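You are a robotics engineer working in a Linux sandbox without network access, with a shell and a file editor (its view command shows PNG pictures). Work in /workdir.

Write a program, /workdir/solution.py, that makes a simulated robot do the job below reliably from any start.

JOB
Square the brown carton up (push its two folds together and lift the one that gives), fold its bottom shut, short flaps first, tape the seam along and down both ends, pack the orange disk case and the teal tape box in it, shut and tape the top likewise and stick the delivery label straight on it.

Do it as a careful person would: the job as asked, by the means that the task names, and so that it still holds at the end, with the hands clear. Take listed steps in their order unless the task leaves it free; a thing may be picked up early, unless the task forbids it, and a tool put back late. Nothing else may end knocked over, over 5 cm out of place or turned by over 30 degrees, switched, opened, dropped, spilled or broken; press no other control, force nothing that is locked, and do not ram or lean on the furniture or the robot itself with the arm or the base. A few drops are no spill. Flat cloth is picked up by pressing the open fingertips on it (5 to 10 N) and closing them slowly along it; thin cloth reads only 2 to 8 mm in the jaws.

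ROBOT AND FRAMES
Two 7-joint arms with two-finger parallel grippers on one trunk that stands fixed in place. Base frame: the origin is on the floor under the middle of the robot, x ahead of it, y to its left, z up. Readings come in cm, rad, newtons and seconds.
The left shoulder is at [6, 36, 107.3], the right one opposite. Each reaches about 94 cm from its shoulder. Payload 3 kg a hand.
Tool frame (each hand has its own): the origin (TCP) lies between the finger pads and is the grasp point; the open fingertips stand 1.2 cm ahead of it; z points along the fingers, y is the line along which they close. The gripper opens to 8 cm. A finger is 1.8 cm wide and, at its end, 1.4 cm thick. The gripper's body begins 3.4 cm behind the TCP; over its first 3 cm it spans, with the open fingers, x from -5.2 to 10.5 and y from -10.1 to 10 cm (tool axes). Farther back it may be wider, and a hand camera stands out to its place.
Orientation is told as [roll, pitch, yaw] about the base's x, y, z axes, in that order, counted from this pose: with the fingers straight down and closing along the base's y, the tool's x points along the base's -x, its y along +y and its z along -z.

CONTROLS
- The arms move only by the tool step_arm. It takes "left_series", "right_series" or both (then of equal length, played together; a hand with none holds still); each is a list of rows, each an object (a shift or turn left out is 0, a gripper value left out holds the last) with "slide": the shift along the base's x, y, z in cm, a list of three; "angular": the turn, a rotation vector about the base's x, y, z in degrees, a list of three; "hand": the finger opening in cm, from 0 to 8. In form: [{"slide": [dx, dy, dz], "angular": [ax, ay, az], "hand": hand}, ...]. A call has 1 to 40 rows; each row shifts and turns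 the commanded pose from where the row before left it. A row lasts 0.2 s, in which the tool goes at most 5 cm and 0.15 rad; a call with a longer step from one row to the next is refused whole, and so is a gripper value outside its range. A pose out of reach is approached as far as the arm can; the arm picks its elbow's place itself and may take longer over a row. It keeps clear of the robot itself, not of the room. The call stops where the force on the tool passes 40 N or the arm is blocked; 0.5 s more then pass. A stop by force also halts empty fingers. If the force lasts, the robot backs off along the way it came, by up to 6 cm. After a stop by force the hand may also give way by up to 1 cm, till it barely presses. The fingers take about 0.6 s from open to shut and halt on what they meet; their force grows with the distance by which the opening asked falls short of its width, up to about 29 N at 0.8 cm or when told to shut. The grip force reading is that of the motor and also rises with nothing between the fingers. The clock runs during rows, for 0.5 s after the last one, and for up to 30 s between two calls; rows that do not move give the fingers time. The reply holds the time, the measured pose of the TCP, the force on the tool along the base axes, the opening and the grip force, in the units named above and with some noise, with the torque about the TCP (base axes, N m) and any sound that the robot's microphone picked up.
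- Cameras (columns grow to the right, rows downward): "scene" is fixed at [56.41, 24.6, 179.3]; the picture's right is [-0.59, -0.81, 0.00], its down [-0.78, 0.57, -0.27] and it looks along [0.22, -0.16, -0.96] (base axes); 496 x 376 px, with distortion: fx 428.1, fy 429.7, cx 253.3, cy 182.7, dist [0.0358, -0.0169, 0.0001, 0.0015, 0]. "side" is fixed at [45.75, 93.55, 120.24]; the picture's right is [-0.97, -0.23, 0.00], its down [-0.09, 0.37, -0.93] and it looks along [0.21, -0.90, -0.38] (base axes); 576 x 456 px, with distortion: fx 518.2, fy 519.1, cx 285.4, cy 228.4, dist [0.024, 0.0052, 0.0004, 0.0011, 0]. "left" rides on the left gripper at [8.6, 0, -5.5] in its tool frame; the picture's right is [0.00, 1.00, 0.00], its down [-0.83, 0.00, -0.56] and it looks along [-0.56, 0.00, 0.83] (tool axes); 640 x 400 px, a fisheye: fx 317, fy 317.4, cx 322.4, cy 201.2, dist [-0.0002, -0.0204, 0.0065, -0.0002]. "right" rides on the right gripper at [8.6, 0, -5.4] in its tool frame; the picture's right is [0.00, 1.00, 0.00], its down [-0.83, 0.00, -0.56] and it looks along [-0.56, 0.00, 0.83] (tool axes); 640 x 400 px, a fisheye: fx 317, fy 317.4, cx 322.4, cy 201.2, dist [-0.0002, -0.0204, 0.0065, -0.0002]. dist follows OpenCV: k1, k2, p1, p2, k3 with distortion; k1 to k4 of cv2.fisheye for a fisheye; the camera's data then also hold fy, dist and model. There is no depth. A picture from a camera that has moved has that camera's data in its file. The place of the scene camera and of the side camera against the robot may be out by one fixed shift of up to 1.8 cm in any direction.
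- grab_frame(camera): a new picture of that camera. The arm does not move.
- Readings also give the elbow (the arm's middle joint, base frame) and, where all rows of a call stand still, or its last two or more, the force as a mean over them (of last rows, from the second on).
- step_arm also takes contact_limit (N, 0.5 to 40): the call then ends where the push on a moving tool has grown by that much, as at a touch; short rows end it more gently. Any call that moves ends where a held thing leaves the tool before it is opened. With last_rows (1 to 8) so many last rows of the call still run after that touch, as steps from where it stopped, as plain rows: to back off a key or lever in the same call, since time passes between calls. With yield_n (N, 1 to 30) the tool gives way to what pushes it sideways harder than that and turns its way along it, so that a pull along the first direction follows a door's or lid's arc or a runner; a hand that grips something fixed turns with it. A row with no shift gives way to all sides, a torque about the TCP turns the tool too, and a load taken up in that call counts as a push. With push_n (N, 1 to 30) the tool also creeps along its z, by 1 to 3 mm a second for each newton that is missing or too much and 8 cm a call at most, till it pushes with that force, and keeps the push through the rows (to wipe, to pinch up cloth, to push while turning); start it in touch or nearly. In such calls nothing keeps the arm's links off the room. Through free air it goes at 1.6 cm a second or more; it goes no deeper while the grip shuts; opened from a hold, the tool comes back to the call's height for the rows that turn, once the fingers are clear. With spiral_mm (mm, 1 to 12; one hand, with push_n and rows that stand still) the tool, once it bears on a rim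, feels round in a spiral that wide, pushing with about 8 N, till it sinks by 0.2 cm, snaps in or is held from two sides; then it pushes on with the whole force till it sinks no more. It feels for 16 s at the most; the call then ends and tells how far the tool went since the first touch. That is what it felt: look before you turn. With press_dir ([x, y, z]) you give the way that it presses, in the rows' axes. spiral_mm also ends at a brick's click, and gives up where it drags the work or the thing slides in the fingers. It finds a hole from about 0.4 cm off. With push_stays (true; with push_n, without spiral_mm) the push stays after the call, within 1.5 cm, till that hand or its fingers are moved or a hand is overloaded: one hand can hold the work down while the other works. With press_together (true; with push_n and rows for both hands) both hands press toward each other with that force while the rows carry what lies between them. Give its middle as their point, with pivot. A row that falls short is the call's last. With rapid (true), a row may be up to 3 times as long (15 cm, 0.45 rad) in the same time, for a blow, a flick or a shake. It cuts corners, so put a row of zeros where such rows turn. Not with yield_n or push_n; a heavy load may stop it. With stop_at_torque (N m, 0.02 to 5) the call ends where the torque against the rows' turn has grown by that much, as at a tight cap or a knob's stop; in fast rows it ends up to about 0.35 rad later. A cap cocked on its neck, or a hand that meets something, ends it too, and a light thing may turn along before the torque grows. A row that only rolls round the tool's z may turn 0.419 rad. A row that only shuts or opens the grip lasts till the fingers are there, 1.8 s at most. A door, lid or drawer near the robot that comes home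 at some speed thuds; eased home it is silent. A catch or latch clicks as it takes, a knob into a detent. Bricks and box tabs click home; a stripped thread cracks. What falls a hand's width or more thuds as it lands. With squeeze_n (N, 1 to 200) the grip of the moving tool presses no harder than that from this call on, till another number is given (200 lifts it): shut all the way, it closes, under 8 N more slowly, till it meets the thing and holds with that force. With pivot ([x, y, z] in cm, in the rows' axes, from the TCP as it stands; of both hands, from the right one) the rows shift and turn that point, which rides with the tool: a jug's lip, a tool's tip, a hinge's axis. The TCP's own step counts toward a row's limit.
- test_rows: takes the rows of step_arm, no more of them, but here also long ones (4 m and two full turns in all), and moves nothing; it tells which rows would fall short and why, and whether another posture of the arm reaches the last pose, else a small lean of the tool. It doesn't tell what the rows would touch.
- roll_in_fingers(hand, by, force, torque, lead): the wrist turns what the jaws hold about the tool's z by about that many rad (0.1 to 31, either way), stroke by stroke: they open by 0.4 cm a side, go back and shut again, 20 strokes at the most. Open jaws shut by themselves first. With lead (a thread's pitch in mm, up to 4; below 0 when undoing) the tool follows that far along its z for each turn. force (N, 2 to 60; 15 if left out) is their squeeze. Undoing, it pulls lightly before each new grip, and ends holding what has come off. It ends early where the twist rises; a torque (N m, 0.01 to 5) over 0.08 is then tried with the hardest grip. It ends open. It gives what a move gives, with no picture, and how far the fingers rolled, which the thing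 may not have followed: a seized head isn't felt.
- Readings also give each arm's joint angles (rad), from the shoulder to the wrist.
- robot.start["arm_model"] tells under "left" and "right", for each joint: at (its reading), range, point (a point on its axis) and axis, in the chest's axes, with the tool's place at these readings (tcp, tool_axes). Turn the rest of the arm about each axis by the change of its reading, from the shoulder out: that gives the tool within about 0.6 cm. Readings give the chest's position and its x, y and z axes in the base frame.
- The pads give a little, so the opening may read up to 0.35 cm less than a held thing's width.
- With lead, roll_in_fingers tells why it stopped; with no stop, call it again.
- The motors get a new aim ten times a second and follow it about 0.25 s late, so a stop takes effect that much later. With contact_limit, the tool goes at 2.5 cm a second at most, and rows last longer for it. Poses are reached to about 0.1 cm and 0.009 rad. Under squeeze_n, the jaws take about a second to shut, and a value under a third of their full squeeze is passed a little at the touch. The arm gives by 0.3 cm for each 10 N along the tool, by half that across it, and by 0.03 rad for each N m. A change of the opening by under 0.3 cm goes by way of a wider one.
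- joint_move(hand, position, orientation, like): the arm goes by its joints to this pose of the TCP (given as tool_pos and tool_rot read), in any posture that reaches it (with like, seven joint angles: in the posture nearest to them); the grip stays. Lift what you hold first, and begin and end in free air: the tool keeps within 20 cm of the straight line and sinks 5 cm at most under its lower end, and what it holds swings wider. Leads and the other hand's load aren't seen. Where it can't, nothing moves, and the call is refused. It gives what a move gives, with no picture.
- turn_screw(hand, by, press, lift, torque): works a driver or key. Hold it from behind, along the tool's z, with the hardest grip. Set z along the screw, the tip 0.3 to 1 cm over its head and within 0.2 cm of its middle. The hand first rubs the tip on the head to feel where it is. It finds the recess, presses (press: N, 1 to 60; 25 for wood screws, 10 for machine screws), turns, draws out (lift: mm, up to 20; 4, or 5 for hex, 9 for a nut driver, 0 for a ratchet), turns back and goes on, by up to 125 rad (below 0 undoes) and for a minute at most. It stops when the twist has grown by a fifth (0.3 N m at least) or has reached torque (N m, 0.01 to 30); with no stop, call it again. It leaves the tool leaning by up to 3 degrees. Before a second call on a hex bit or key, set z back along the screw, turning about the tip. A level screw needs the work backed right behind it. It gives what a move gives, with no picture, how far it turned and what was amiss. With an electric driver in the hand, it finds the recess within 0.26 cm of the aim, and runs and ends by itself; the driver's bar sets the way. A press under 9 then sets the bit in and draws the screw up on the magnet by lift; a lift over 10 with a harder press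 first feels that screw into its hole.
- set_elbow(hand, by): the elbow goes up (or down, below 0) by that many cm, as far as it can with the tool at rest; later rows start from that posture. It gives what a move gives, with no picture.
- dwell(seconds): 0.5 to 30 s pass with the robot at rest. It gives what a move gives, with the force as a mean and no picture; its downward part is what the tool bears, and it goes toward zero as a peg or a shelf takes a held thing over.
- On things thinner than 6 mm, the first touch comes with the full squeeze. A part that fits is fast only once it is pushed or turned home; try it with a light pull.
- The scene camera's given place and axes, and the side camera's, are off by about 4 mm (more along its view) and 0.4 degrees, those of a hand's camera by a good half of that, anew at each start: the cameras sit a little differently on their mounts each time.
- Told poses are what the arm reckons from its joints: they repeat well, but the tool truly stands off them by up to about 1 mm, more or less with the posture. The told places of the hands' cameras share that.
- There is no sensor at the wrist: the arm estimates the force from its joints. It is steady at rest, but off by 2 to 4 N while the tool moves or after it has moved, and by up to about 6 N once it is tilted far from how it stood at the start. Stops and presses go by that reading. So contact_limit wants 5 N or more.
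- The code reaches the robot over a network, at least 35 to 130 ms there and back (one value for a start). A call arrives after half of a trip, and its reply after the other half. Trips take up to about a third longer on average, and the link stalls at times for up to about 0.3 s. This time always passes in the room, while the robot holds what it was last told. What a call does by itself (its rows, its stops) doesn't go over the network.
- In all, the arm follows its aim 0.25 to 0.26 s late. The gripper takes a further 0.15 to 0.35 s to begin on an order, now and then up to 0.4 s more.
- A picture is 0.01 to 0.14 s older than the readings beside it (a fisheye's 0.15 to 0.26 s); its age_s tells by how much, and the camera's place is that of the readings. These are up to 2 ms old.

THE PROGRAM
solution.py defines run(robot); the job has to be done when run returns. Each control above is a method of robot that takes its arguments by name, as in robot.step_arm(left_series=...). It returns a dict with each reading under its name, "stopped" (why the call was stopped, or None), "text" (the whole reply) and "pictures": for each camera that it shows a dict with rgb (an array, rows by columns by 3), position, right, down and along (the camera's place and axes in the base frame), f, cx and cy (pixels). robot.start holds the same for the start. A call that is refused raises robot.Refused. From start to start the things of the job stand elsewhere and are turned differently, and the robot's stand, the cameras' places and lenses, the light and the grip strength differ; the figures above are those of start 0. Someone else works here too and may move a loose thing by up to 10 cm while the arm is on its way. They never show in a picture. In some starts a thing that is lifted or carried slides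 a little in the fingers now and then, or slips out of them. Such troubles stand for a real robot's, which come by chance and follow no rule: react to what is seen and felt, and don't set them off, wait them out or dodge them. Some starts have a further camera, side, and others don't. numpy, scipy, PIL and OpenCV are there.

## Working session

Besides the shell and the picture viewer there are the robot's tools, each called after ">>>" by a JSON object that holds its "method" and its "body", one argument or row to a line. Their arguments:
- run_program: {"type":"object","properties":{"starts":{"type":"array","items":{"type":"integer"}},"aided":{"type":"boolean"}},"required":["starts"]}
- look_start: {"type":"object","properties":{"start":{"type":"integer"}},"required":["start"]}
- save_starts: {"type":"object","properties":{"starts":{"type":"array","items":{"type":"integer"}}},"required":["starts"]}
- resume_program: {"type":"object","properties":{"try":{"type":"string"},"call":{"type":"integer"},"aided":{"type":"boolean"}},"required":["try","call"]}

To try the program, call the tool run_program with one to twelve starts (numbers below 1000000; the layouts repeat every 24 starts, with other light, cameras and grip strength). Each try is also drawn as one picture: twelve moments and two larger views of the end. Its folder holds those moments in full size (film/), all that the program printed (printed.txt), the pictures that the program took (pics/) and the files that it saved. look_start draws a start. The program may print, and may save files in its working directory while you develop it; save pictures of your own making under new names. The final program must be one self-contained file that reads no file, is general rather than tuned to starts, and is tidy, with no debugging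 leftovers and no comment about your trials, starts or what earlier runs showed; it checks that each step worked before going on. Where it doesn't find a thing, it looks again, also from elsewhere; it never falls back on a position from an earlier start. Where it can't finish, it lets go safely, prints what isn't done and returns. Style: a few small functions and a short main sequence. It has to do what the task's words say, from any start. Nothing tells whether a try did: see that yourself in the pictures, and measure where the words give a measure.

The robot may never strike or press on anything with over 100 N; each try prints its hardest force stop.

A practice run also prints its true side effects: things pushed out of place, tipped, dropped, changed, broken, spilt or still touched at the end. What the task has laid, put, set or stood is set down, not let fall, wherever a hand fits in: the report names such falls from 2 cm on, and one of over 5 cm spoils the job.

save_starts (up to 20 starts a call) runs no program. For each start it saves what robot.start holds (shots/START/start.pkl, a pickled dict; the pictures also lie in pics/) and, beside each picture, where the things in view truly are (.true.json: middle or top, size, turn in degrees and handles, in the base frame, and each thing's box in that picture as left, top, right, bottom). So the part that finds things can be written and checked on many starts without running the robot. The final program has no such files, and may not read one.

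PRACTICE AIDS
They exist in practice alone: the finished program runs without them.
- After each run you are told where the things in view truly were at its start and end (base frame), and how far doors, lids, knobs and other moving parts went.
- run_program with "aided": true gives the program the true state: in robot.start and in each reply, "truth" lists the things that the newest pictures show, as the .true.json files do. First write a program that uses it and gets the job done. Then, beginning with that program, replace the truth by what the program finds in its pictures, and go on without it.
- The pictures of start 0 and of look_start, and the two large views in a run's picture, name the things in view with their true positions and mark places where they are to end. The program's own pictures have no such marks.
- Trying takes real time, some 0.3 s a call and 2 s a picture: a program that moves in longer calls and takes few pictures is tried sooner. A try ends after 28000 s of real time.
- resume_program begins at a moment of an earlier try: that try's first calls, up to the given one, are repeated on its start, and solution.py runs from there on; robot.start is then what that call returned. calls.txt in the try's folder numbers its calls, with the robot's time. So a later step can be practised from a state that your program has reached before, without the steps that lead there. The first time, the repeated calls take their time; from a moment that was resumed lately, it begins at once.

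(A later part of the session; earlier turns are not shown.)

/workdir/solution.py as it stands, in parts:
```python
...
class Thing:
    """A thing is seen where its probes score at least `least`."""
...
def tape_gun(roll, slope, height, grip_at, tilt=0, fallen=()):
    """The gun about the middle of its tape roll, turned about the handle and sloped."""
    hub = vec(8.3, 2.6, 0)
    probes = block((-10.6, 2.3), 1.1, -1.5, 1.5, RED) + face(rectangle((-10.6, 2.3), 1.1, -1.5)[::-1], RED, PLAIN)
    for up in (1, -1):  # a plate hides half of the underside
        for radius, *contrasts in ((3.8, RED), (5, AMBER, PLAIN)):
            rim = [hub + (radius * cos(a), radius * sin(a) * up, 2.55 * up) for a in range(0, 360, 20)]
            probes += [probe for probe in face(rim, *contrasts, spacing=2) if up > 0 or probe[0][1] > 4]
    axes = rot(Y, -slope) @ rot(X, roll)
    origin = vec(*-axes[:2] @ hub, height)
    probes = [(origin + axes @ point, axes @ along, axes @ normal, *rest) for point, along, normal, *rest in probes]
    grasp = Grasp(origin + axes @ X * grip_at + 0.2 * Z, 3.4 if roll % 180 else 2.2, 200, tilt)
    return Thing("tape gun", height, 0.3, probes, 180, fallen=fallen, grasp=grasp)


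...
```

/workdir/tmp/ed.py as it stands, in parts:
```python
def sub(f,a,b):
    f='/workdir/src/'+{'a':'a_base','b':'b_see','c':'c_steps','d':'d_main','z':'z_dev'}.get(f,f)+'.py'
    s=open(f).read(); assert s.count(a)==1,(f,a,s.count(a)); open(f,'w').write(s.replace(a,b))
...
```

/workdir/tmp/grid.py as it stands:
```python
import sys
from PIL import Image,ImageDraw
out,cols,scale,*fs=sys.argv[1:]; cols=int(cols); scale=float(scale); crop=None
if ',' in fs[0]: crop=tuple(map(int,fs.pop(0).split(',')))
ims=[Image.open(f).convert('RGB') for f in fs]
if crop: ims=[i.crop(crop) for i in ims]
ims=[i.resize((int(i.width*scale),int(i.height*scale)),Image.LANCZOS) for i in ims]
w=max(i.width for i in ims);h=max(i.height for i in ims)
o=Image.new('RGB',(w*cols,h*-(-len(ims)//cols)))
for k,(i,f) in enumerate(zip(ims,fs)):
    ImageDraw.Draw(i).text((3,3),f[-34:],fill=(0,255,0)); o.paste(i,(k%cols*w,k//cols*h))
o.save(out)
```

```bash
cd /workdir && cat src/c_steps.py
```

```text
# ---------------------------------------------------------------- moving things about

def take(arms, side, thing, place, home, axes):
    """Grip a thing, and note where it belongs."""
    def pose(height, opening=None):
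        return place.pose(thing.grasp.point + Z * height, axes, opening)

    arms.move(side, pose(16, 8), pose(5))
    last_look(arms, side, thing, place)
    arms.move(side, pose(0), step=0.5, contact_limit=10)
    if abs(arms.grip(side, thing.grasp.force) - thing.grasp.width) > 0.5:
        arms.release(side, 8)
        raise Failed(f"the fingers missed the {thing.name}")
    arms.homes[side] = home.pose(thing.grasp.point, axes)


def put_back(arms, side):
    """Take what a hand holds home, lower it till it touches and let go."""
    point, axes, _ = arms.homes[side]
    arms.move(side, (vec(min(point[0], 68), point[1], TABLE + 28), axes, None), (point + 12 * Z, axes, None),
              step=3, turn=6)
    arms.move(side, (point + 2.5 * Z, axes, None), step=2)
    arms.move(side, (point - 0.2 * Z, axes, None), step=0.4, contact_limit=8)
    arms.release(side, min(arms.read(side, "opening") + 3.5, 8))
    arms.move(side, arms.shifted(side, Z * 3), arms.shifted(side, Z * 14), step=2)


def back_off(arms):
    """After a mishap: lift both hands, and put back what they hold."""
    for side in (RIGHT, LEFT):
        with suppress(Failed):
            arms.move(side, arms.shifted(side, Z * np.clip(TABLE + 32 - arms.aim[side][0][2], 3, 14)), step=1.5)
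    for side in filter(arms.holds, NAMES):
        with suppress(Failed):
            put_back(arms, side)
    arms.homes.clear()


def slide(arms, thing, start, goal, heading=0):
    """Press the fingertips on a thing and take it to the goal; there, small circles let it turn easily."""
    def pose(place, height):
        return place.pose(facing @ vec(-1, aside, height), facing @ hand(0, 0, 15), opening, TIP_CAMERA_SIDE)

    def circling(share):
        angle = 360 * circles * share
        return Place(goal.x + 1.5 * sin(angle), goal.y + 1.5 * (cos(angle) - 1), start.toward(goal, share).yaw)

    if thing is FLAT:
        side, opening, aside, facing, per_circle = RIGHT, 8, -3, np.eye(3), 10
    else:
        side, opening, aside, facing, per_circle = LEFT, 2.5, 0, rot(Z, heading - start.yaw), 20
    circles = round(abs(goal.yaw - start.yaw) / per_circle + 0.3)
    make_room(arms, -side, goal)
    arms.move(side, pose(start, 17), pose(start, thing.height + 4.5))
    if not arms.move(side, pose(start, thing.height - 0.6), step=0.3, contact_limit=6):
        raise Failed("the fingertips met nothing")
    low = arms.aim[side][0][2] - pose(start, 0)[0][2] - 0.4
    way = [start, start, *map(circling, np.linspace(0, 1, 10 * circles + 2)), goal, goal]
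    arms.move(side, *[pose(place, low) for place in way], step=1.2)
    arms.move(side, pose(goal, 20))


def carry(arms, box, goal, half, rolls, heights):
    """Hug the carton between both hands, roll it away from the robot and set it down at the goal."""
    def pose(side, place, roll, height, gap, opening=None):
        dip = 15 - 35 * roll / 180
        axes = rot(Y, roll) @ hand(-90 * side, (dip - 90) * side)
        return place.pose(vec(0, side * (half + gap + 0.9 * abs(sin(dip))), height), axes, opening, TIP)

    (first, last), (take, put) = rolls, heights
    top = 18 if last != first else take + 1
    opening = 7 if first % 180 == 0 else 5
    arms.both(pose, (box, first, 30, 10, opening), (box, first, take + 7, 3), (box, first, take, 1.5))
    arms.both(pose, (box, first, take, -0.25), step=0.5)
    way = [(box.toward(goal, share), first + (last - first) * share, top, -0.25) for share in np.linspace(0, 1, 31)]
    arms.both(pose, *way, (goal, last, put + 1, -0.25), step=2)
    arms.both(pose, (goal, last, put - 0.05, -0.25), (goal, last, put, 1), step=0.4)
    arms.both(pose, (goal, last, put + 7, 4), (goal, last, 30, 10))


def turn_box(arms, box, goal):
    """Pinch the top of a long flap and turn the standing carton."""
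    def pose(place, height, opening=None):
        return place.pose(vec(0, -7.675, 22.8 + height), hand(180), opening)

    make_room(arms, LEFT, box)
    arms.move(RIGHT, pose(box, 10, 5), pose(box, 0))
    if arms.grip(RIGHT, 200) < 0.15:
        raise Failed("the fingers missed the flap")
    arms.homes[RIGHT] = pose(box, 0)
    arms.move(RIGHT, pose(box, 2.5), step=0.6)
    arms.move(RIGHT, *[pose(box.toward(goal, share), 2.5) for share in np.linspace(0, 1, 16)])
    arms.move(RIGHT, pose(goal, 0), step=0.6)
    arms.release(RIGHT, 4)
    arms.move(RIGHT, pose(goal, 10))


# ---------------------------------------------------------------- folding

def square_up(arms, flat):
    """Push the two folds together, lift the right one and hold it far past square, as it springs back."""
    def pose(side, angle, gap, rise=0, opening=None):
        if side == LEFT:
            y = 18 + gap + np.interp(angle, [71, 110, 130], [0, 4.6, 17])
            z, tilt = np.interp(angle, [16, 50, 110, 130], [0.42, 0.75, 0.75, 16]), np.interp(angle, [16, 50], [11, 20])
        else:
            y, z, tilt = -3 - 15 * cos(angle) - gap, 0.42 + 15 * sin(angle), np.interp(angle, [45, 100], [15, 0])
        return flat.pose(vec(0, y, z + rise), hand(-90 * side, -tilt * side), opening, TIP_FAR_SIDE)

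    arms.both(pose, (2, 2, 20, 5), (2, 2, 1))
    arms.both(pose, (2, 1.5), (2, -0.65), step=0.4)
    arms.both(pose, (4, -0.65), (6, -0.65), (10, -0.65), (16, -0.6), step=0.4)
    arms.both(pose, *[(angle, -0.15) for angle in range(20, 136, 5)], step=2)
    arms.call("dwell", seconds=13)
    arms.move(RIGHT, *[pose(RIGHT, angle, 0, max(0, 10.5 - angle / 10)) for angle in range(130, 89, -5)], step=1.5)
    arms.move(RIGHT, arms.shifted(RIGHT, Z * 12))


def at_short_flap(box, hinge, side, inward, height, opening=8, aside=0):
    """The left hand serves the near or left flap, the right hand the other, each with its inner finger."""
    axes = hand(-90 * side, -25 * side, 0 if side == LEFT else 15)
    if box.yaw < -45:
        axes, aside = hand(90, 12), 0
    finger = TIP + Y * (opening / 2 + 0.7) * np.sign(axes[0, 1] * side)
    return box.pose(vec(side * (inward - 10.675), side * aside, hinge + height), axes, opening, finger)


def fold_short_flaps(arms, box, hinge, spread):
    """Fold both short flaps in, far past shut, so that they stay down."""
    def pose(side, *step):
        return at_short_flap(box, hinge, side, *step)

    outside, height = (-6.3, 4) if spread else (-3.5, 6)
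    arms.both(pose, (outside, 15, 0, 14), (outside, 12, 0), (outside, height, 0))
    arms.both(pose, (-2.3, 5.6), (-0.9, 6), (0.6, 5.8), (2, 5), (2.4, 3.3), (2.4, 0.5), (2.2, -3), (1.6, -3.6),
              step=0.7)
    arms.call("dwell", seconds=5)
    arms.both(pose, (2.2, -3), (2.4, 3), (2.4, 13), (2.4, 15, 8, 10), step=2)


def fold_long_flaps(arms, box, hinge, spread):
    """Fold both long flaps down onto the short ones, and hold them a while so that they spring back less."""
    def pose(side, angle, gap=0):
        tilt = np.interp(angle, [-45, 20], [60, 40])
        off = 0.175 + 0.9 * abs(cos(tilt + angle)) + gap
        y, z = 7.675 - 5.2 * sin(angle) + off * cos(angle), hinge + 5.2 * cos(angle) + off * sin(angle)
        return box.pose(vec(0, side * y, z), hand(-90 * side, -tilt * side), None, TIP)

    def beside(side, height):
        return box.pose(vec(0, side * 17, hinge + height), hand(-90 * side, -55 * side), 7, TIP)

    arms.both(beside, (14,), (4,))
    arms.both(pose, *[(angle,) for angle in range(-50 if spread else -20, 91, 10)], step=1.2)
    arms.call("dwell", seconds=6)
    arms.both(pose, (70, 1), (45, 2), step=2)
    arms.both(beside, (13,))


def hold_shut(arms, box, hinge):
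    """Shut the sprung long flaps with the left hand's two fingers, following their arcs, and hold them."""
    def pose(height, opening):
        return box.pose(vec(-8.3, 0, hinge + height), hand(0, 0, 15), opening, TIP_CAMERA_SIDE)

    arms.move(LEFT, pose(14, 8), pose(5.5, 8))
    for angle in (45, 55, 67, 80):
        opening = 2 * (7.675 - 5.8 * sin(angle)) + 0.3 * cos(angle)
        arms.move(LEFT, pose(5.8 * cos(angle) + 0.2, opening), step=0.3)
    arms.move(LEFT, pose(-0.5, None), step=0.3)


def spread_flaps(arms, box):
    """Bend the top flaps outward so that a hand fits in."""
    def long(side, angle, rise=0, inward=0, opening=None):
        offset = vec(0, side * (7.5 + 5.3 * sin(angle) - inward), 9.9 + 5.3 * cos(angle) + rise)
        return box.pose(offset, hand(-90 * side, -20 * side), opening, TIP_CAMERA_SIDE)

    def short(side, *step):
        return at_short_flap(box, 9.5, side, *step)

    arms.both(long, (0, 9, 0, 7), (0, 4, 1.7), (0, 0, 1.7))
    arms.both(long, *[(angle,) for angle in range(0, 101, 10)], step=1.5)
    arms.both(long, (70, 2, 1), (45, 6, 1), (45, 12))
    arms.both(short, (2.2, 16, 8, 10), (2.2, 11), (2.2, 5.3))
    arms.both(short, (0, 5.3, 3.6), *[(0.9 - 5.3 * sin(a), 5.3 * cos(a), 3.6) for a in range(12, 53, 10)], step=1)
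    arms.both(short, (-0.5, 6, 3.6), (0, 11, 3.6), (0, 15, 3.6, 18))


# ---------------------------------------------------------------- taping

TAIL = 4.1


def run_tape(arms, box, top):
    """Roll the gun up the far end, along the seam and down the near end, and cut there."""
    def roll(*way, **options):
        return arms.move(RIGHT, *[roller(*step) for step in way], **options)

    def roller(x, z, lean, y=0, pry=0):
        gun = rot(Y, 90 - lean) @ rot(X, 90)
        return box.pose(vec(x, y, top + z) - gun @ to_roller, rot(Y, pry) @ gun @ hand())

    def on_flap(y, height):
        return box.pose(vec(0, y, top + height), hand(-90, -45), 8, TIP_CAMERA_SIDE)

    wall, to_roller = 12.1, vec(17.65, -3.5, -0.2)
    # The gun gives way in the jaws: the weaker they are, the more the hand must turn to press the roller on a wall.
    pry, steep = (np.interp(arms.read(RIGHT, "grip_force"), [20, 35], span) for span in ([15, 7], [80, 68]))
    roll((7, -2, 0, -19), step=3, turn=6)
    roll((7, -2, 0, -10.7), step=1)  # the carton's side straightens a gun that has drooped in the jaws
    roll((7, -2, 0, -13), (wall + 1.5, -2, 0, -13), (wall + 1.5, -2, 0), (wall + 1, -TAIL, 0), step=2.5)
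    arms.heard = ""
    roll((wall - 0.5, -TAIL, 0), (wall - 0.5, -TAIL, 0, 0, pry), (wall - 1, -0.9, 0, 0, pry), step=0.5, turn=3)
    roll((wall - 0.5, -0.9, 0), (11.8, 0.8, 0), (11.2, 1.7, 0), (10.2, 1.9, 0), step=0.6)
    if "rip" not in arms.heard:
        raise Failed("the tape did not catch")
    if not roll((10.2, 0, 0), step=0.1, contact_limit=7):
        raise Failed("the roller did not meet the flaps")
    to_roller[0] += arms.aim[RIGHT][0][2] - roller(10.2, 1.25, 0)[0][2]
    roll((10.2, 0.9, 0), (4.5, 0.9, 0), step=0.6)
    arms.move(LEFT, arms.shifted(LEFT, Z * 2), arms.shifted(LEFT, Z * 4 + Y * 16, 8), on_flap(12, 5), on_flap(5.5, 2))
    arms.move(LEFT, on_flap(5.5, -0.45), step=0.4)
    roll((0, 0.85, 10), (-7, 0.7, 25), (-10.4, 0.65, 30), step=0.8)
    roll((-11.3, 1.2, 35), (-13, 0.5, 55), (-13, -0.9, steep), step=0.8)
    roll((0.8 - wall, -0.9, steep), step=0.4)
    torn = "snap" in arms.heard
    roll((1 - wall, -TAIL, steep), step=0.4)
    arms.heard = ""
    for lean in (42, 36, 30, 24):
        roll((0.6 - wall, -TAIL, lean), step=0.4, turn=3)
        if "snap" in arms.heard:
            break
    roll((-wall - 3, -TAIL, lean), (-wall - 4, 8, 30), (-wall, 12, 10, -22), step=2.5)
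    arms.move(LEFT, on_flap(5.5, 2), on_flap(14, 14), step=2)
    if torn:
        raise Failed("the tape tore on the way")


def take_gun(arms, gun, home):
    take(arms, RIGHT, GUN, gun, home, hand())
    arms.move(RIGHT, arms.shifted(RIGHT, Z * 10), step=3)


def tape_seam(arms, box, top, gun, home):
    take_gun(arms, gun, home)
    arms.move(RIGHT, Place(box.x + 3, box.y - 35).pose(Z * 15, hand()), step=3)
    hold_shut(arms, box, top - 0.2)
    run_tape(arms, box, top)


# ---------------------------------------------------------------- setting right what has fallen

def roll_over(arms, side, lying, place, spot):
    """Take a fallen thing to the spot and tilt it there so far that it drops onto its next side."""
    def pose(tilt, height, back=0):
        return spot.pose(vec(x, 0, height), hand(0, tilt), None, Z * back)

    (x, _, z), tilt = lying.grasp.point, lying.grasp.tilt
    high, low = max(z + 5, 13), 0.7 + 10.2 * sin(abs(tilt)) - 3.4 * cos(tilt)
    take(arms, side, lying, place, spot, hand())
    arms.move(side, arms.shifted(side, Z * 8), pose(0, high), pose(tilt, high), step=3)
    arms.move(side, pose(tilt, low), step=0.5, contact_limit=8)
    arms.release(side, 6)
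    arms.move(side, pose(tilt, arms.aim[side][0][2] - TABLE + 0.5, 10), step=1)
    arms.move(side, pose(tilt / 2, 24, 5))


def drag_gun(arms, gun, box, spot):
    """Press the fingertips on the roll of a gun that lies too near the carton to be gripped, and drag it clear."""
    def pose(x, y, height):
        return Place(x, y).pose(Z * height, hand(90 if gun.y < box.y - 12.5 else 180), 2)

    arms.move(RIGHT, pose(gun.x, gun.y, 28), pose(gun.x, gun.y, 16), step=2)
    if not arms.move(RIGHT, pose(gun.x, gun.y, 4), step=0.4, contact_limit=7):
        raise Failed("the fingertips met nothing")
    low = arms.aim[RIGHT][0][2] - TABLE - 0.4
    arms.move(RIGHT, pose(gun.x, gun.y, low), pose(gun.x, spot.y, low), pose(spot.x, spot.y, low), step=1.2)
    arms.move(RIGHT, arms.shifted(RIGHT, Z * 12))


# ---------------------------------------------------------------- packing and labelling

def put_in(arms, item, place, box, floor):
    """Set an item down in the middle of the carton, on what is `floor` high there."""
    axes = hand(-90, 22)
    make_room(arms, RIGHT, Place(box.x, box.y - 3))
    take(arms, LEFT, item, place, place, axes)
    arms.move(LEFT, place.pose(Z * 21, axes), box.pose(vec(0, 1, 21), axes), box.pose(vec(0, 1, 17), axes))
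    arms.move(LEFT, box.pose(vec(0, 1, floor + 0.45) + item.grasp.point, axes), step=0.5, contact_limit=7)
    arms.release(LEFT, 7)
    arms.move(LEFT, box.pose(vec(0, 1, 14), axes), step=1.5)
    arms.move(LEFT, box.pose(vec(0, 1, 21), axes), box.pose(vec(-4, 10, 25), axes))


def peel_label(arms, side, label):
    """Lift the end that stands out from the feeder on the lower finger, pinch it and peel the label off."""
    def pose(x, height, opening=None):
        return label.pose(vec(x - 5.7, 0, 7.5 + height), hand(-90 * side, 0, 45), opening, TIP)

    arms.move(side, pose(-5, 18, 8), pose(-2, 8))
    last_look(arms, side, LABEL, label)
    arms.move(side, pose(-2, 7, 2.8), pose(-2, 0), step=1.5)
    arms.move(side, pose(1.9, 0), step=0.5)
    arms.move(side, pose(2.1, 1.9), step=0.3)
    arms.grip(side, 200)
    arms.move(side, pose(2.4, 3.5), pose(4.5, 8), pose(2, 11), step=0.5)
    arms.move(side, pose(-4, 16))


def stick_label(arms, side, box):
    """Lay the label along one long flap, slip the finger out from under it and press it down all over."""
    def lay(x, height, opening=0):
        finger = TIP - Y * side * opening / 2
        return box.pose(vec(x - 5.7, 3.6 * side, 10 + height), hand(-90 * side, 0, 40), opening, finger)

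    def press(x, height, opening):
        return box.pose(vec(x, 3.6 * side, 10 + height), hand(), opening, TIP)

    arms.move(side, lay(5.5, 13), lay(5.5, 9))
    arms.move(side, lay(5.3, 8), lay(3, 5), lay(2.2, 2.8), step=0.5)
    arms.move(side, lay(2.2, 0.8), step=0.2, contact_limit=8)
    low = arms.aim[side][0][2] - lay(0, 0)[0][2]
    arms.move(side, *[lay(2.2, low, opening / 2) for opening in range(1, 7)], step=0.3)
    arms.move(side, lay(-1.5, low, 3), step=0.3)
    arms.move(side, lay(-3, 9, 3), press(0, 8, 4))
    for opening in (4, 1):
        for x in np.linspace(4.7, -4.7, 6):
            arms.move(side, press(x, 1, opening), press(x, 0.5, opening), step=2)
            arms.move(side, press(x, -0.35, opening), *[press(x, -0.35, opening)] * 2, press(x, 1, opening), step=0.3)
    arms.release(side, 8)
    arms.move(side, press(0, 15, 8))
```

```bash
cd /workdir && cat build.sh && tail -25 solution.py && cat src/z_dev.py && cat tmp/ed.py
```

```text
cat src/a_base.py src/b_see.py src/c_steps.py src/d_main.py src/z_dev.py $1 > solution.py
    return r
# drop the gun on purpose at given shares of the approach, and recover
_find=find
def find(arms,*g):
    t,p=_find(arms,*g)
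    if t.name!='carton': print('  ',f'#{CALLS[0]}',KEY[id(t)],fmt(p),flush=True)
    return t,p
def snap(arms,name): cv2.imwrite(f'{name}.png',arms.robot.grab_frame(camera='scene')['pictures']['scene']['rgb'][...,::-1])
def drop_run(arms,box,top,share):
    gun=rot(Y,90)@rot(X,90); end=box.pose(vec(7,-19,top-2)-gun@vec(17.65,-3.5,-.2),gun@hand())
    way=list(blend(RIGHT,arms.aim[RIGHT],end,25)); k=int(share*25)
    way=[(p,a,6 if i>=k else None) for i,(p,a,_) in enumerate(way[:k+4])]
    arms.homes.pop(RIGHT); arms.move(RIGHT,*way,step=4,turn=8); raise Failed('dropped')
def run(robot):
    arms=Arms(robot); scene=Scene(BOX,BOX,[],HOME,STATE,BOX,{GUN:HOME},{})
    shut = BOTTOM_SHUT if STATE is BOTTOM_AJAR else TOP_SHUT
    try:
        if FIRST: put_gun_away(arms,scene)
        for i,share in enumerate(SHARES):
            reached(arms,scene,STATE); print('trial',i,share,'box',fmt(scene.box),flush=True); bring_to(arms,scene,scene.work)
            globals()['run_tape']=lambda a,b,t: drop_run(a,b,t,share)
            attempt(arms,tape_seam,scene.box,shut.height,lay_gun_flat(arms,scene),HOME); snap(arms,f'drop{i}')
            put_gun_away(arms,scene)
    except Failed as f: print('FAILED',f); snap(arms,'failed')
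HOME=Place(72.2,-41.8,8).shifted(vec(8.3,2.6,0)); BOX=Place(65,-7); STATE=BOTTOM_AJAR; FIRST=True; SHARES=(.4,.62,.7,.78,.86)


# ================================================================ DEV
import pickle, sys, traceback
KEY={id(v):k for k,v in list(globals().items()) if isinstance(v,Thing)}
KEY.update({id(p):KEY[id(t)][:4]+n for t in (CASE,TAPE_BOX) for p,n in zip(t.fallen,('_back','_side','_end'))})
L_,W_,TH=21.0,15.0,0.35
def tdict(t):
    t=t or []
    if isinstance(t,dict): t=t.get('things',t)
    return {x['name']:x for x in t}
def fit_truth(T,th0):
    th=None
    for k,sg in (('left',0),('right',0),('back',1)):
        t=T.get(f'brown carton {k} wall')
        if t: th=180-t['now'] if sg else t['now']
    known=th is not None
    if th is None: th=th0
    d=vec(cos(th),0,sin(th)); m=vec(sin(th),0,-cos(th))
    P={'front':(vec(0,0,0),-Z,L_),'right':(vec(L_/2,0,0)+d*W_/2,m,W_),'back':(d*W_,Z,L_),'left':(vec(-L_/2,0,0)+d*W_/2,-m,W_)}; a=[];bb=[];fl={}
    if 'brown carton' in T: a.append(vec(0,0,-TH/2)); bb.append(T['brown carton']['centre'])
    for k,(c,m,wd) in P.items():
        t=T.get(f'brown carton {k} wall')
        if t: a.append(c+m*TH/2); bb.append(t['centre'])
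        for e,sg in (('bottom',-1),('top',1)):
            t=T.get(f'brown carton {k} {e} flap')
            if t:
                hp=c+m*TH/2+Y*sg*(4.8 if wd==L_ else 4.4); fl[k,e]=t['now']
                a+= [hp,hp+3.8*(Y*sg*cos(t['now'])-m*sin(t['now']))]; bb+=[t['pivot'],t['centre']]
    a=np.array(a);bb=np.array(bb,float); assert len(a)>=4
    R=Rotation.align_vectors(bb-bb.mean(0),a-a.mean(0))[0].as_matrix()
    return bb.mean(0)-R@a.mean(0)+R@(P['back'][0]/2),R,th if known else np.nan,fl
PICS=[]; COUNT=[0]
def from_truth(T,thing,guess):
    t=T.get('red tape gun' if thing.name=='tape gun' else thing.name)
    if thing.name=='carton':
        mid,C,th,fl=fit_truth(T,2 if thing is FLAT else 90); yaw=np.degrees(np.arctan2(C[1,0],C[0,0]))
        if thing in (FLAT,TUBE): yaw=np.degrees(np.arctan2(C[1,1],C[0,1]))
        yaw=guess.yaw+wrap(yaw-guess.yaw,180)
        note=f"z {mid[2]-75:.2f} th {th:.1f} "+' '.join(f"{k[0].replace('back','K')[0]}{k[1][0]}={v:.0f}" for k,v in sorted(fl.items(),key=lambda q:q[0][::-1]) if abs(v)>1.5)
        return Place(mid[0],mid[1],yaw),note
    x,y,z=t['centre']; note=f"z {z-75:.1f}"
    if thing is GUN: return Place(*Place(x,y,t['yaw']).point(vec(3.7,1.3,0))[:2],t['yaw']),note
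    if thing is LABEL: return Place(x,y,t['yaw']+90),note
    return Place(x,y,guess.yaw+wrap(t['yaw']-guess.yaw,180)),note
def fmt(p): return f'{p.x:.1f} {p.y:.1f} {p.yaw:.0f}'
_init=Picture.__init__
def init(s,arms,side):
    _init(s,arms,side); s.T=tdict(arms.readings.get('truth')); s.cam=NAMES[side]; s.arms=arms; s.tool=arms.measured(side); PICS[:]=[s]
Picture.__init__=init
_match=match; LAST=[None,None]
def match(pics,thing,guess,spans):
    score,_,place=_match(pics,thing,guess,spans); T={}; arms=pics[0].arms; true=None; note=''
    new=LAST[0] is not pics
    if new:
        for p in pics: T.update(p.T)
        if T and thing.name=='carton' and spans[0]<20: T.update(tdict(arms.call('grab_frame',camera='scene').get('truth')))
        LAST[:]=pics,T; COUNT[0]+=1
    T=LAST[1]; key=KEY.get(id(thing),'IN')
    if T:
        try: true,note=from_truth(T,LABEL if thing is STUCK_LABEL else thing,place)
        except Exception: note='no truth'
    if thing is STUCK_LABEL and true: true.yaw=wrap(true.yaw,180)
    err=f"e {place.x-true.x:.1f} {place.y-true.y:.1f} {place.yaw-true.yaw:.0f}" if true else ''
    if new:
        print(f"{COUNT[0]} #{CALLS[0]} {key} {fmt(place)} s{score:.2f} {err} {note}",file=LOOKS,flush=True)
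        pickle.dump(([{**p.data,'position':p.position,'told':p.data['position'],'cam':p.cam,'tool':p.tool,'rgb':cv2.imencode('.png',p.data['rgb'])[1]} for p in pics],
            dict(T=T,guess=vars(guess),true=true and vars(true),found=vars(place),score=score,note=note,key=key)),open(f"look{COUNT[0]:02d}_{key}.pkl",'wb'))
    else: print(f"      {key} {fmt(place)} s{score:.2f} {err if spans[0]>20 else ''}",file=LOOKS,flush=True)
    return score,thing,place
LOOKS=open('looks.txt','w')
CALLS=[0]; LOG=open('moves.txt','w')
_call=Arms.call
def call(s,name,**k):
    r=_call(s,name,**k); CALLS[0]+=1
    if name!='grab_frame':
        f=sys._getframe(1)
        while f.f_code.co_name in('follow','move','both','grip','release','roll','settle'): f=f.f_back
        L=s.readings
        print(f"#{CALLS[0]} {f.f_code.co_name}:{f.f_lineno} t{L['time_s']}",*[f"| {h[0]} p{L[h+'_tool_pos']} F{L[h+'_contact_force']} o{L[h+'_opening']} g{L[h+'_grip_force']:.0f}".replace(', ',' ') for h in ('left','right')],r.get('heard') or '',(r['stopped'] or '')[:110],file=LOG,flush=True)
        open('texts.txt','a').write(f"#{CALLS[0]} {r['text']}\n")
        if 'out of reach' in r['text']: print('   REACH',f.f_code.co_name,f.f_lineno,[l[:170] for l in r['text'].split(chr(10)) if 'out of reach' in l])
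    return r
Arms.call=call
_back=back_off
def back_off(arms):
    e=sys.exc_info()
    if e[2]: print('   at',f'#{CALLS[0]}',[f'{f.name}:{f.lineno}' for f in traceback.extract_tb(e[2])][1:-1])
    _back(arms)
def state(arms,tag,thing=None,cams=('scene','side')):
    T={}
    for c in cams:
        try: T.update(tdict(arms.call('grab_frame',camera=c).get('truth')))
        except arms.robot.Refused: pass
    try: p,note=from_truth(T,thing or TOP_SHUT,Place(0,0))
    except Exception: p,note=Place(0,0),'no truth'
    print(tag,f'#{CALLS[0]}',f'{p.x:.2f} {p.y:.2f} {p.yaw:.1f}',note,'FL',arms.read(LEFT,'contact_force'),'FR',arms.read(RIGHT,'contact_force'),flush=True)
    return p
_trd=tape_runs_down; ENDS=[0]
def tape_runs_down(arms,box,top,side):
    r=_trd(arms,box,top,side); p=PICS[-1]; ENDS[0]+=1; print('   tail',side,r,file=LOOKS,flush=True)
    pickle.dump(([{**p.data,'position':p.position,'told':p.data['position'],'cam':p.cam,'tool':p.tool,'rgb':cv2.imencode('.png',p.data['rgb'])[1]}],dict(found=vars(box),top=top)),open(f"ends{ENDS[0]}.pkl",'wb'))
    return r
def sub(f,a,b):
    f='/workdir/src/'+{'a':'a_base','b':'b_see','c':'c_steps','d':'d_main','z':'z_dev'}.get(f,f)+'.py'
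    s=open(f).read(); assert s.count(a)==1,(f,a,s.count(a)); open(f,'w').write(s.replace(a,b))
import re
def repl(f,name,new):
    f='/workdir/src/'+{'a':'a_base','b':'b_see','c':'c_steps','d':'d_main','z':'z_dev'}[f]+'.py'; s=open(f).read()
    m=re.search(rf'^def {name}\(.*?(?=^\n\n\S|\Z)',s,re.S|re.M); new=new.lstrip('\n')
    open(f,'w').write(s[:m.start()]+new+s[m.end()+(0 if new else 2):])
```

>>> {"method": "resume_program", "body": {
  "try": "079_start65",
  "call": 247
}}

```text
start 65: the program ran to its end; ended at 820 s after 56 calls; force stops 0; side effects: none; picture: runs/080_start65/film.png
truly, at the start (base frame, cm): brown carton middle [68.8, -5.9, 75.2], turned -74.0 degrees; orange disk case middle [60.8, 19.7, 76.7], turned 65.0 degrees; brown carton inside top [64.8, -7.1, 82.8], turned -74.0 degrees; teal tape box middle [72.9, 20.8, 76.2], turned -98.0 degrees; delivery label middle [87.1, 14.7, 82.5], turned -123.0 degrees; brown carton left bottom flap middle [60.0, -5.3, 75.8], turned to 0.0 degrees (shut 90.0, open 0.0); brown carton front bottom flap middle [60.5, -8.3, 75.2], turned to 0.0 degrees (shut 90.0, open 0.0); brown carton back bottom flap middle [64.7, -22.7, 76.1], turned to 0.0 degrees (shut 90.0, open 0.0); brown carton left wall middle [68.0, -3.0, 75.8], turned to 2.0 degrees (shut 90.0, open 0.0); brown carton right bottom flap middle [66.0, -25.5, 75.4], turned to -0.0 degrees (shut 90.0, open 0.0); brown carton back wall middle [73.0, -20.3, 76.1], turned to 178.0 degrees (shut 90.0, open 0.0); brown carton right wall middle [73.9, -23.2, 75.4], turned to 2.0 degrees (shut 90.0, open 0.0); brown carton left top flap middle [75.9, -0.7, 75.8], turned to 0.0 degrees (shut 90.0, open 0.0); brown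 carton front top flap middle [77.1, -3.5, 75.2], turned to 0.0 degrees (shut 90.0, open 0.0); brown carton back top flap middle [81.3, -17.8, 76.1], turned to 0.0 degrees (shut 90.0, open 0.0); red tape gun middle [76.6, -39.8, 77.9], turned 8.0 degrees
truly, at the end (base frame, cm): brown carton middle [64.9, -15.1, 87.4], turned 1.0 degrees; orange disk case middle [59.8, 41.9, 76.7], turned 89.0 degrees; brown carton inside top [64.7, -7.4, 91.6], turned 1.0 degrees; teal tape box middle [59.9, 31.4, 76.2], turned -91.0 degrees; delivery label middle [87.1, 14.7, 82.5], turned -123.0 degrees; brown carton front bottom flap middle [64.8, -12.0, 94.5], turned to 53.3 degrees (shut 90.0, open 0.0); brown carton left bottom flap middle [58.2, -7.7, 91.3], turned to 97.7 degrees (shut 90.0, open 0.0); brown carton left wall middle [54.4, -7.6, 87.4], turned to 87.4 degrees (shut 90.0, open 0.0); brown carton back bottom flap middle [65.3, -2.8, 94.5], turned to 53.3 degrees (shut 90.0, open 0.0); brown carton right bottom flap middle [72.0, -7.1, 91.3], turned to 97.6 degrees (shut 90.0, open 0.0); brown carton left top flap middle [54.4, -7.6, 79.2], turned to -0.0 degrees (shut 90.0, open 0.0); brown carton back wall middle [65.3, 0.3, 87.4], turned to 92.6 degrees (shut 90.0, open 0.0); brown carton front top flap middle [64.9, -15.0, 78.8], turned to 1.2 degrees (shut 90.0, open 0.0); brown carton right wall middle [75.7, -7.2, 87.4], turned to 87.4 degrees (shut 90.0, open 0.0); brown carton back top flap middle [65.3, 0.2, 78.8], turned to 1.0 degrees (shut 90.0, open 0.0)
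truly, parts that move: brown carton left bottom flap turns from 90 (shut) to 0 (open) degrees: 0 at the start, 0 to 97.8 on the way, 97.7 at the end; brown carton front bottom flap turns from 90 (shut) to 0 (open) degrees: 0 at the start, 0 to 90.5 on the way, 53.3 at the end; brown carton back bottom flap turns from 90 (shut) to 0 (open) degrees: 0 at the start, 0 to 90.5 on the way, 53.3 at the end; brown carton left wall turns from 90 (shut) to 0 (open) degrees: 2 at the start, 2 to 87.7 on the way, 87.4 at the end; brown carton right bottom flap turns from 90 (shut) to 0 (open) degrees: -0 at the start, -0 to 97.7 on the way, 97.6 at the end; brown carton back wall turns from 90 (shut) to 0 (open) degrees: 178 at the start, 92.3 to 178 on the way, 92.6 at the end; brown carton right wall turns from 90 (shut) to 0 (open) degrees: 2 at the start, 2 to 87.4 on the way, 87.4 at the end; brown carton left top flap turns from 90 (shut) to 0 (open) degrees: 0 at the start, 0 to 0 on the way, -0 at the end
FAILED the tape gun is not to be seen
```

```bash
cd /workdir/runs/080_start65 && ls . pics | head -80 && cat looks.txt | head -80
```

```text
.:
calls.txt
failed.png
film
film.png
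look01_GUN.pkl
look02_GUN.pkl
look03_GUN.pkl
look04_GUN.pkl
look05_GUN.pkl
look06_GUN.pkl
look07_GUN.pkl
look08_GUN.pkl
look09_GUN.pkl
look10_GUN.pkl
looks.txt
moves.txt
pics
printed.txt
solution.py
texts.txt

pics:
293_right.json
293_right.png
296_right.json
296_right.png
299_left.json
299_left.png
300_right.json
300_right.png
305_right.json
305_right.png
308_right.json
308_right.png
311_left.json
311_left.png
312_right.json
312_right.png
317_right.json
317_right.png
320_right.json
320_right.png
323_left.json
323_left.png
324_right.json
324_right.png
329_right.json
329_right.png
332_right.json
332_right.png
335_left.json
335_left.png
336_right.json
336_right.png
341_right.json
341_right.png
344_right.json
344_right.png
347_left.json
347_left.png
348_right.json
348_right.png
349_scene.json
349_scene.png
1 #7 GUN 74.3 -24.2 -148 s0.10  
      GUN_ROLL_UP 79.8 -19.1 -29 s0.11 
      GUN_ROLL_DOWN 80.1 -18.2 -91 s0.20 
      GUN_ON_BACK 68.7 -22.4 -144 s0.09 
      GUN_ON_NOSE 80.3 -18.7 139 s0.11 
2 #11 GUN 54.9 36.9 104 s0.10  
      GUN_ROLL_UP 58.6 23.8 -99 s0.13 
      GUN_ROLL_DOWN 54.1 15.8 -112 s0.16 
      GUN_ON_BACK 64.1 47.4 83 s0.13 
      GUN_ON_NOSE 57.0 39.3 39 s0.15 
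3 #18 GUN 78.1 -7.2 -266 s0.10  
      GUN_ROLL_UP 79.7 -18.6 -90 s0.18 
      GUN_ROLL_DOWN 80.0 -18.5 -89 s0.29 
      GUN_ON_BACK 79.9 -21.6 -82 s0.15 
      GUN_ON_NOSE 78.4 -13.1 59 s0.16 
4 #22 GUN 102.1 -33.5 -91 s0.10  
      GUN_ROLL_UP 58.0 -47.7 73 s0.11 
      GUN_ROLL_DOWN 80.0 -18.3 -89 s0.14 
      GUN_ON_BACK 101.3 -12.3 94 s0.12 
      GUN_ON_NOSE 87.0 7.0 -10 s0.15 
5 #29 GUN 84.1 -20.6 -90 s0.09  
      GUN_ROLL_UP 75.7 -10.0 -157 s0.13 
      GUN_ROLL_DOWN 80.1 -18.3 -89 s0.20 
      GUN_ON_BACK 77.0 -7.5 -231 s0.10 
      GUN_ON_NOSE 85.3 -20.4 29 s0.13 
6 #33 GUN 81.9 -18.7 -90 s0.10  
      GUN_ROLL_UP 77.9 5.7 102 s0.15 
      GUN_ROLL_DOWN 73.4 6.9 120 s0.13 
      GUN_ON_BACK 79.2 9.1 104 s0.15 
      GUN_ON_NOSE 75.5 4.9 -58 s0.17 
7 #40 GUN 78.1 -7.3 -265 s0.11  
      GUN_ROLL_UP 79.4 -18.0 -91 s0.15 
      GUN_ROLL_DOWN 80.4 -18.4 -87 s0.27 
      GUN_ON_BACK 79.5 -21.6 -84 s0.15 
      GUN_ON_NOSE 78.4 -13.0 59 s0.18 
8 #44 GUN 63.1 24.3 -83 s0.12  
      GUN_ROLL_UP 57.1 49.9 102 s0.20 
      GUN_ROLL_DOWN 56.0 18.1 -105 s0.18 
      GUN_ON_BACK 58.1 22.5 -83 s0.19 
      GUN_ON_NOSE 56.1 22.8 27 s0.21 
9 #51 GUN 84.0 -20.6 -248 s0.09  
      GUN_ROLL_UP 75.7 -9.9 -157 s0.12 
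      GUN_ROLL_DOWN 80.3 -18.4 -94 s0.18 
      GUN_ON_BACK 84.0 -20.2 -233 s0.12 
      GUN_ON_NOSE 79.6 -21.0 39 s0.16 
10 #55 GUN 59.4 31.7 -78 s0.10  
      GUN_ROLL_UP 75.4 5.5 116 s0.16 
      GUN_ROLL_DOWN 53.1 15.9 -115 s0.15 
      GUN_ON_BACK 55.5 23.6 -99 s0.13 
      GUN_ON_NOSE 60.5 39.5 6 s0.15 
```

View /workdir/runs/080_start65/failed.png

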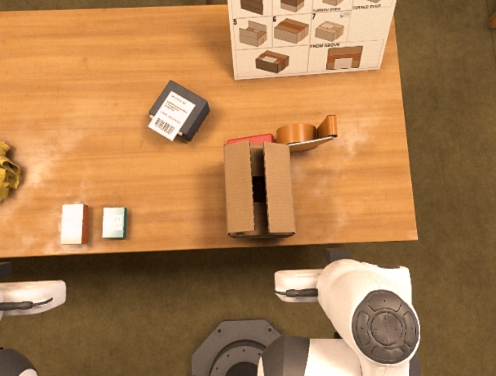

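```bash
cd /workdir && python3 tmp/grid.py tmp/g.png 2 1 runs/080_start65/pics/{293,296,305,308}_right.png
```

```text
(no output)
```

View /workdir/tmp/g.png

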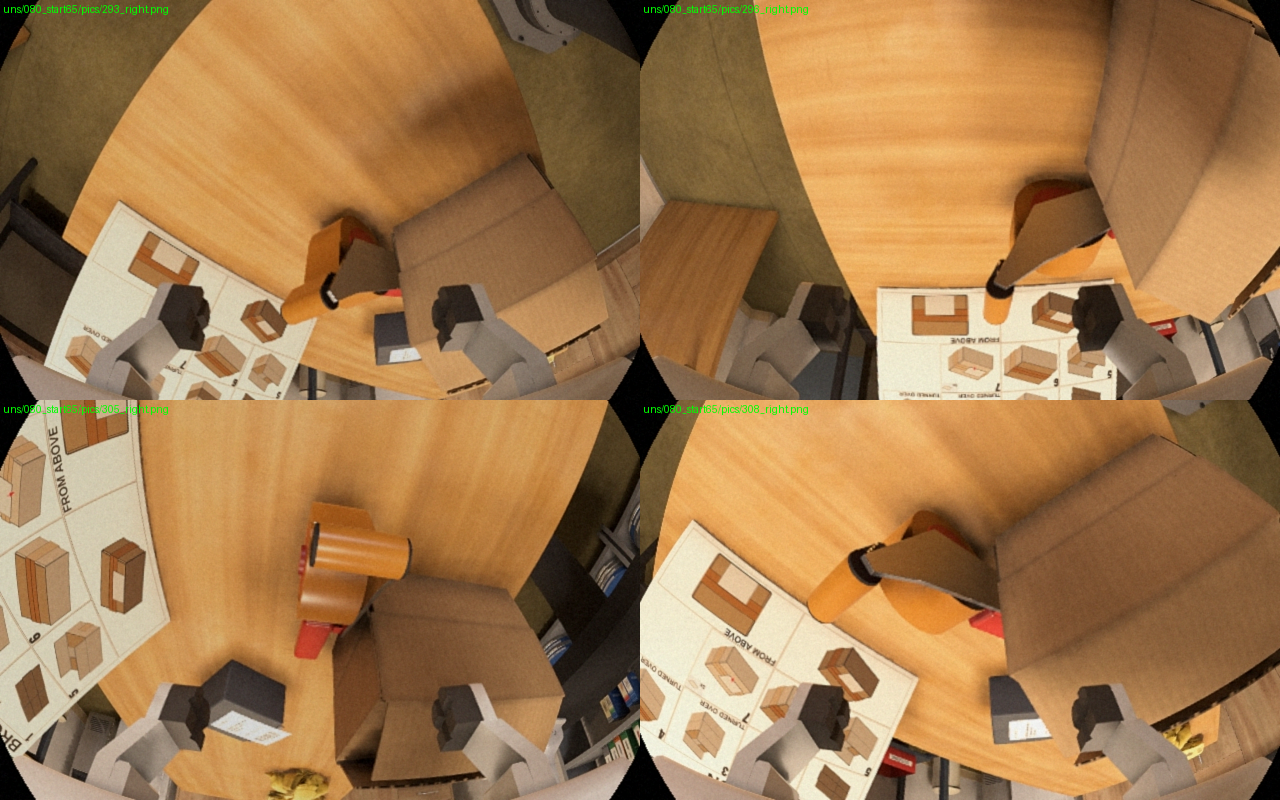

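```bash
cd /workdir/tmp && cat > e1.py <<'E'
from ed import *
sub('b','Thing("tape gun", height, 0.3,','Thing("tape gun", height, 0.25,')
E
python3 e1.py && cd .. && sh build.sh ex/dg.py && echo "HOME=Place(72.2,-41.8,8).shifted(vec(8.3,2.6,0)); BOX=Place(65,-7); STATE=BOTTOM_AJAR; FIRST=True; SHARES=(.4,.62,.7,.78,.86)" >> solution.py
```

```text
(no output)
```

>>> {"method": "resume_program", "body": {
  "try": "079_start65",
  "call": 247
}}

```text
start 65: the program ran to its end; ended at 1285 s after 166 calls; force stops 0; side effects: none; picture: runs/081_start65/film.png
truly, at the start (base frame, cm): brown carton middle [68.8, -5.9, 75.2], turned -74.0 degrees; orange disk case middle [60.8, 19.7, 76.7], turned 65.0 degrees; brown carton inside top [64.8, -7.1, 82.8], turned -74.0 degrees; teal tape box middle [72.9, 20.8, 76.2], turned -98.0 degrees; delivery label middle [87.1, 14.7, 82.5], turned -123.0 degrees; brown carton left bottom flap middle [60.0, -5.3, 75.8], turned to 0.0 degrees (shut 90.0, open 0.0); brown carton front bottom flap middle [60.5, -8.3, 75.2], turned to 0.0 degrees (shut 90.0, open 0.0); brown carton back bottom flap middle [64.7, -22.7, 76.1], turned to 0.0 degrees (shut 90.0, open 0.0); brown carton left wall middle [68.0, -3.0, 75.8], turned to 2.0 degrees (shut 90.0, open 0.0); brown carton right bottom flap middle [66.0, -25.5, 75.4], turned to -0.0 degrees (shut 90.0, open 0.0); brown carton back wall middle [73.0, -20.3, 76.1], turned to 178.0 degrees (shut 90.0, open 0.0); brown carton right wall middle [73.9, -23.2, 75.4], turned to 2.0 degrees (shut 90.0, open 0.0); brown carton left top flap middle [75.9, -0.7, 75.8], turned to 0.0 degrees (shut 90.0, open 0.0); brown carton front top flap middle [77.1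, -3.5, 75.2], turned to 0.0 degrees (shut 90.0, open 0.0); brown carton back top flap middle [81.3, -17.8, 76.1], turned to 0.0 degrees (shut 90.0, open 0.0); red tape gun middle [76.6, -39.8, 77.9], turned 8.0 degrees
truly, at the end (base frame, cm): brown carton middle [64.8, -13.7, 87.4], turned 1.0 degrees; orange disk case middle [59.8, 41.9, 76.7], turned 89.0 degrees; brown carton inside top [64.7, -6.1, 91.6], turned 1.0 degrees; teal tape box middle [59.9, 31.4, 76.2], turned -91.0 degrees; delivery label middle [87.1, 14.7, 82.5], turned -123.0 degrees; brown carton front bottom flap middle [64.7, -10.7, 94.5], turned to 53.0 degrees (shut 90.0, open 0.0); brown carton left bottom flap middle [58.1, -6.3, 91.3], turned to 97.7 degrees (shut 90.0, open 0.0); brown carton left wall middle [54.3, -6.2, 87.4], turned to 87.4 degrees (shut 90.0, open 0.0); brown carton back bottom flap middle [65.3, -1.4, 94.5], turned to 53.1 degrees (shut 90.0, open 0.0); brown carton right bottom flap middle [71.9, -5.8, 91.3], turned to 97.6 degrees (shut 90.0, open 0.0); brown carton left top flap middle [54.3, -6.2, 79.2], turned to -0.0 degrees (shut 90.0, open 0.0); brown carton back wall middle [65.2, 1.6, 87.4], turned to 92.6 degrees (shut 90.0, open 0.0); brown carton front top flap middle [64.8, -13.7, 78.8], turned to -0.0 degrees (shut 90.0, open 0.0); brown carton right wall middle [75.7, -5.9, 87.4], turned to 87.4 degrees (shut 90.0, open 0.0); brown carton back top flap middle [65.2, 1.5, 78.8], turned to 1.7 degrees (shut 90.0, open 0.0)
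truly, parts that move: brown carton left bottom flap turns from 90 (shut) to 0 (open) degrees: 0 at the start, 0 to 97.7 on the way, 97.7 at the end; brown carton front bottom flap turns from 90 (shut) to 0 (open) degrees: 0 at the start, 0 to 53.3 on the way, 53 at the end; brown carton back bottom flap turns from 90 (shut) to 0 (open) degrees: 0 at the start, 0 to 53.3 on the way, 53.1 at the end; brown carton left wall turns from 90 (shut) to 0 (open) degrees: 2 at the start, 2 to 87.4 on the way, 87.4 at the end; brown carton right bottom flap turns from 90 (shut) to 0 (open) degrees: -0 at the start, -0 to 97.6 on the way, 97.6 at the end; brown carton back wall turns from 90 (shut) to 0 (open) degrees: 178 at the start, 92.6 to 178 on the way, 92.6 at the end; brown carton right wall turns from 90 (shut) to 0 (open) degrees: 2 at the start, 2 to 87.4 on the way, 87.4 at the end; brown carton left top flap turns from 90 (shut) to 0 (open) degrees: 0 at the start, 0 to 0 on the way, -0 at the end
   #18 GUN_ROLL_DOWN 80.4 -18.5 -87
   #62 GUN_ROLL_DOWN 80.4 -17.6 -88
   #106 GUN_ROLL_DOWN 80.0 -16.3 -90
FAILED the tape gun is not to be seen
```

```bash
cd /workdir/runs/081_start65 && grep -n drag_gun moves.txt | cut -c1-220 | head; grep -E '^[0-9]' looks.txt | wc -l; grep ROLL_DOWN looks.txt; ls -la --time-style=full-iso look0[1-4]* look2[0-2]* | awk '{print $7,$9}'; ls pics | tail -40 | grep png | tr '\n' ' '; nproc; uptime
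```

```text
13:#19 drag_gun:777 t632.0 | l p[51.98 29.96 109.03] F[0.1 -0.6 -1.1] o8.0 g0 | r p[80.31 -18.55 91.04] F[0.5 -1.0 -3.3] o2.04 g0  
14:#20 drag_gun:778 t635.3 | l p[51.98 29.97 109.03] F[0.3 -0.1 -1.9] o8.0 g0 | r p[80.36 -18.49 86.81] F[-1.4 -0.9 -0.2] o2.04 g0  stopped in row 13 (right hand): the force on the tool changed by as much as was asked; t
15:#21 drag_gun:781 t641.8 | l p[51.99 29.96 109.03] F[-0.3 0.6 0.9] o8.0 g0 | r p[73.93 -40.96 86.33] F[-0.8 -2.1 -2.5] o2.04 g0  
16:#22 drag_gun:782 t643.0 | l p[52.0 29.96 109.02] F[0.1 -1.3 0.2] o8.0 g0 | r p[73.99 -41.08 98.35] F[-1.2 -0.1 -0.8] o2.04 g0  
43:#63 drag_gun:777 t826.0 | l p[52.11 29.92 109.12] F[1.0 -0.9 -0.4] o8.0 g0 | r p[80.4 -17.52 91.15] F[0.3 -0.5 -2.3] o2.02 g0  
44:#64 drag_gun:778 t829.3 | l p[52.13 29.92 109.11] F[0.5 -0.2 -0.5] o8.0 g0 | r p[80.49 -17.6 86.76] F[-0.7 -1.4 -0.1] o2.02 g0  stopped in row 13 (right hand): the force on the tool changed by as much as was asked; th
45:#65 drag_gun:781 t835.3 | l p[52.14 29.91 109.11] F[0.8 -0.7 0.2] o8.0 g0 | r p[73.92 -40.94 86.33] F[1.3 -2.9 -2.3] o2.02 g0  
46:#66 drag_gun:782 t836.5 | l p[52.15 29.91 109.1] F[1.3 -1.3 -0.3] o8.0 g0 | r p[73.95 -40.91 98.29] F[-0.8 -0.1 -2.7] o2.02 g0  
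73:#107 drag_gun:777 t1011.4 | l p[52.03 29.97 108.96] F[1.2 -2.1 -0.1] o8.0 g0 | r p[79.99 -16.25 91.03] F[0.1 1.5 -3.4] o2.04 g0  
74:#108 drag_gun:778 t1014.2 | l p[52.05 29.96 108.95] F[0.6 -0.7 -0.4] o8.0 g0 | r p[80.07 -16.26 87.8] F[-1.9 0.4 -0.5] o2.04 g0  stopped in row 11 (right hand): the force on the tool changed by as much as was asked; t
27
      GUN_ROLL_DOWN 80.1 -18.1 -91 s0.21 
      GUN_ROLL_DOWN 56.6 20.4 -102 s0.16 
      GUN_ROLL_DOWN 80.4 -18.5 -87 s0.28 
      GUN_ROLL_DOWN 69.9 -31.7 -120 s0.14 
      GUN_ROLL_DOWN 56.7 20.6 -102 s0.16 
      GUN_ROLL_DOWN 60.1 14.7 -91 s0.12 
      GUN_ROLL_DOWN 80.1 -17.3 -89 s0.17 
      GUN_ROLL_DOWN 80.1 -17.0 -91 s0.17 
      GUN_ROLL_DOWN 80.2 -17.8 -88 s0.19 
      GUN_ROLL_DOWN 80.4 -17.6 -88 s0.28 
      GUN_ROLL_DOWN 69.9 -30.9 -120 s0.16 
      GUN_ROLL_DOWN 56.8 20.4 -101 s0.16 
      GUN_ROLL_DOWN 61.3 14.8 -84 s0.14 
      GUN_ROLL_DOWN 80.1 -16.6 -89 s0.16 
      GUN_ROLL_DOWN 80.2 -16.5 -86 s0.15 
      GUN_ROLL_DOWN 80.2 -16.7 -88 s0.19 
      GUN_ROLL_DOWN 80.0 -16.3 -90 s0.28 
      GUN_ROLL_DOWN 70.9 -28.2 -119 s0.14 
      GUN_ROLL_DOWN 55.7 21.0 -107 s0.19 
      GUN_ROLL_DOWN 60.1 14.6 -91 s0.13 
      GUN_ROLL_DOWN 80.0 -14.7 -89 s0.16 
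      GUN_ROLL_DOWN 81.6 1.1 -149 s0.11 
      GUN_ROLL_DOWN 80.1 -14.9 -88 s0.20 
      GUN_ROLL_DOWN 81.1 -1.6 92 s0.16 
      GUN_ROLL_DOWN 56.0 19.3 -105 s0.17 
      GUN_ROLL_DOWN 81.5 1.1 212 s0.14 
      GUN_ROLL_DOWN 69.1 -0.1 -152 s0.14 
11:31:14.652576287 look01_GUN.pkl
11:31:43.345779186 look02_GUN.pkl
11:33:03.820272902 look03_GUN.pkl
11:33:41.578606090 look04_GUN.pkl
11:46:11.593456707 look20_GUN.pkl
11:46:38.113600724 look21_GUN.pkl
11:47:54.046107656 look22_GUN.pkl
415_right.png 418_left.png 419_right.png 424_right.png 427_right.png 430_left.png 431_right.png 436_right.png 439_right.png 442_left.png 443_right.png 447_right.png 450_right.png 454_left.png 455_right.png 459_right.png 462_right.png 465_left.png 466_right.png 467_scene.png 2
 11:54:00 up 17:09,  0 users,  load average: 0.25, 0.57, 0.60
```

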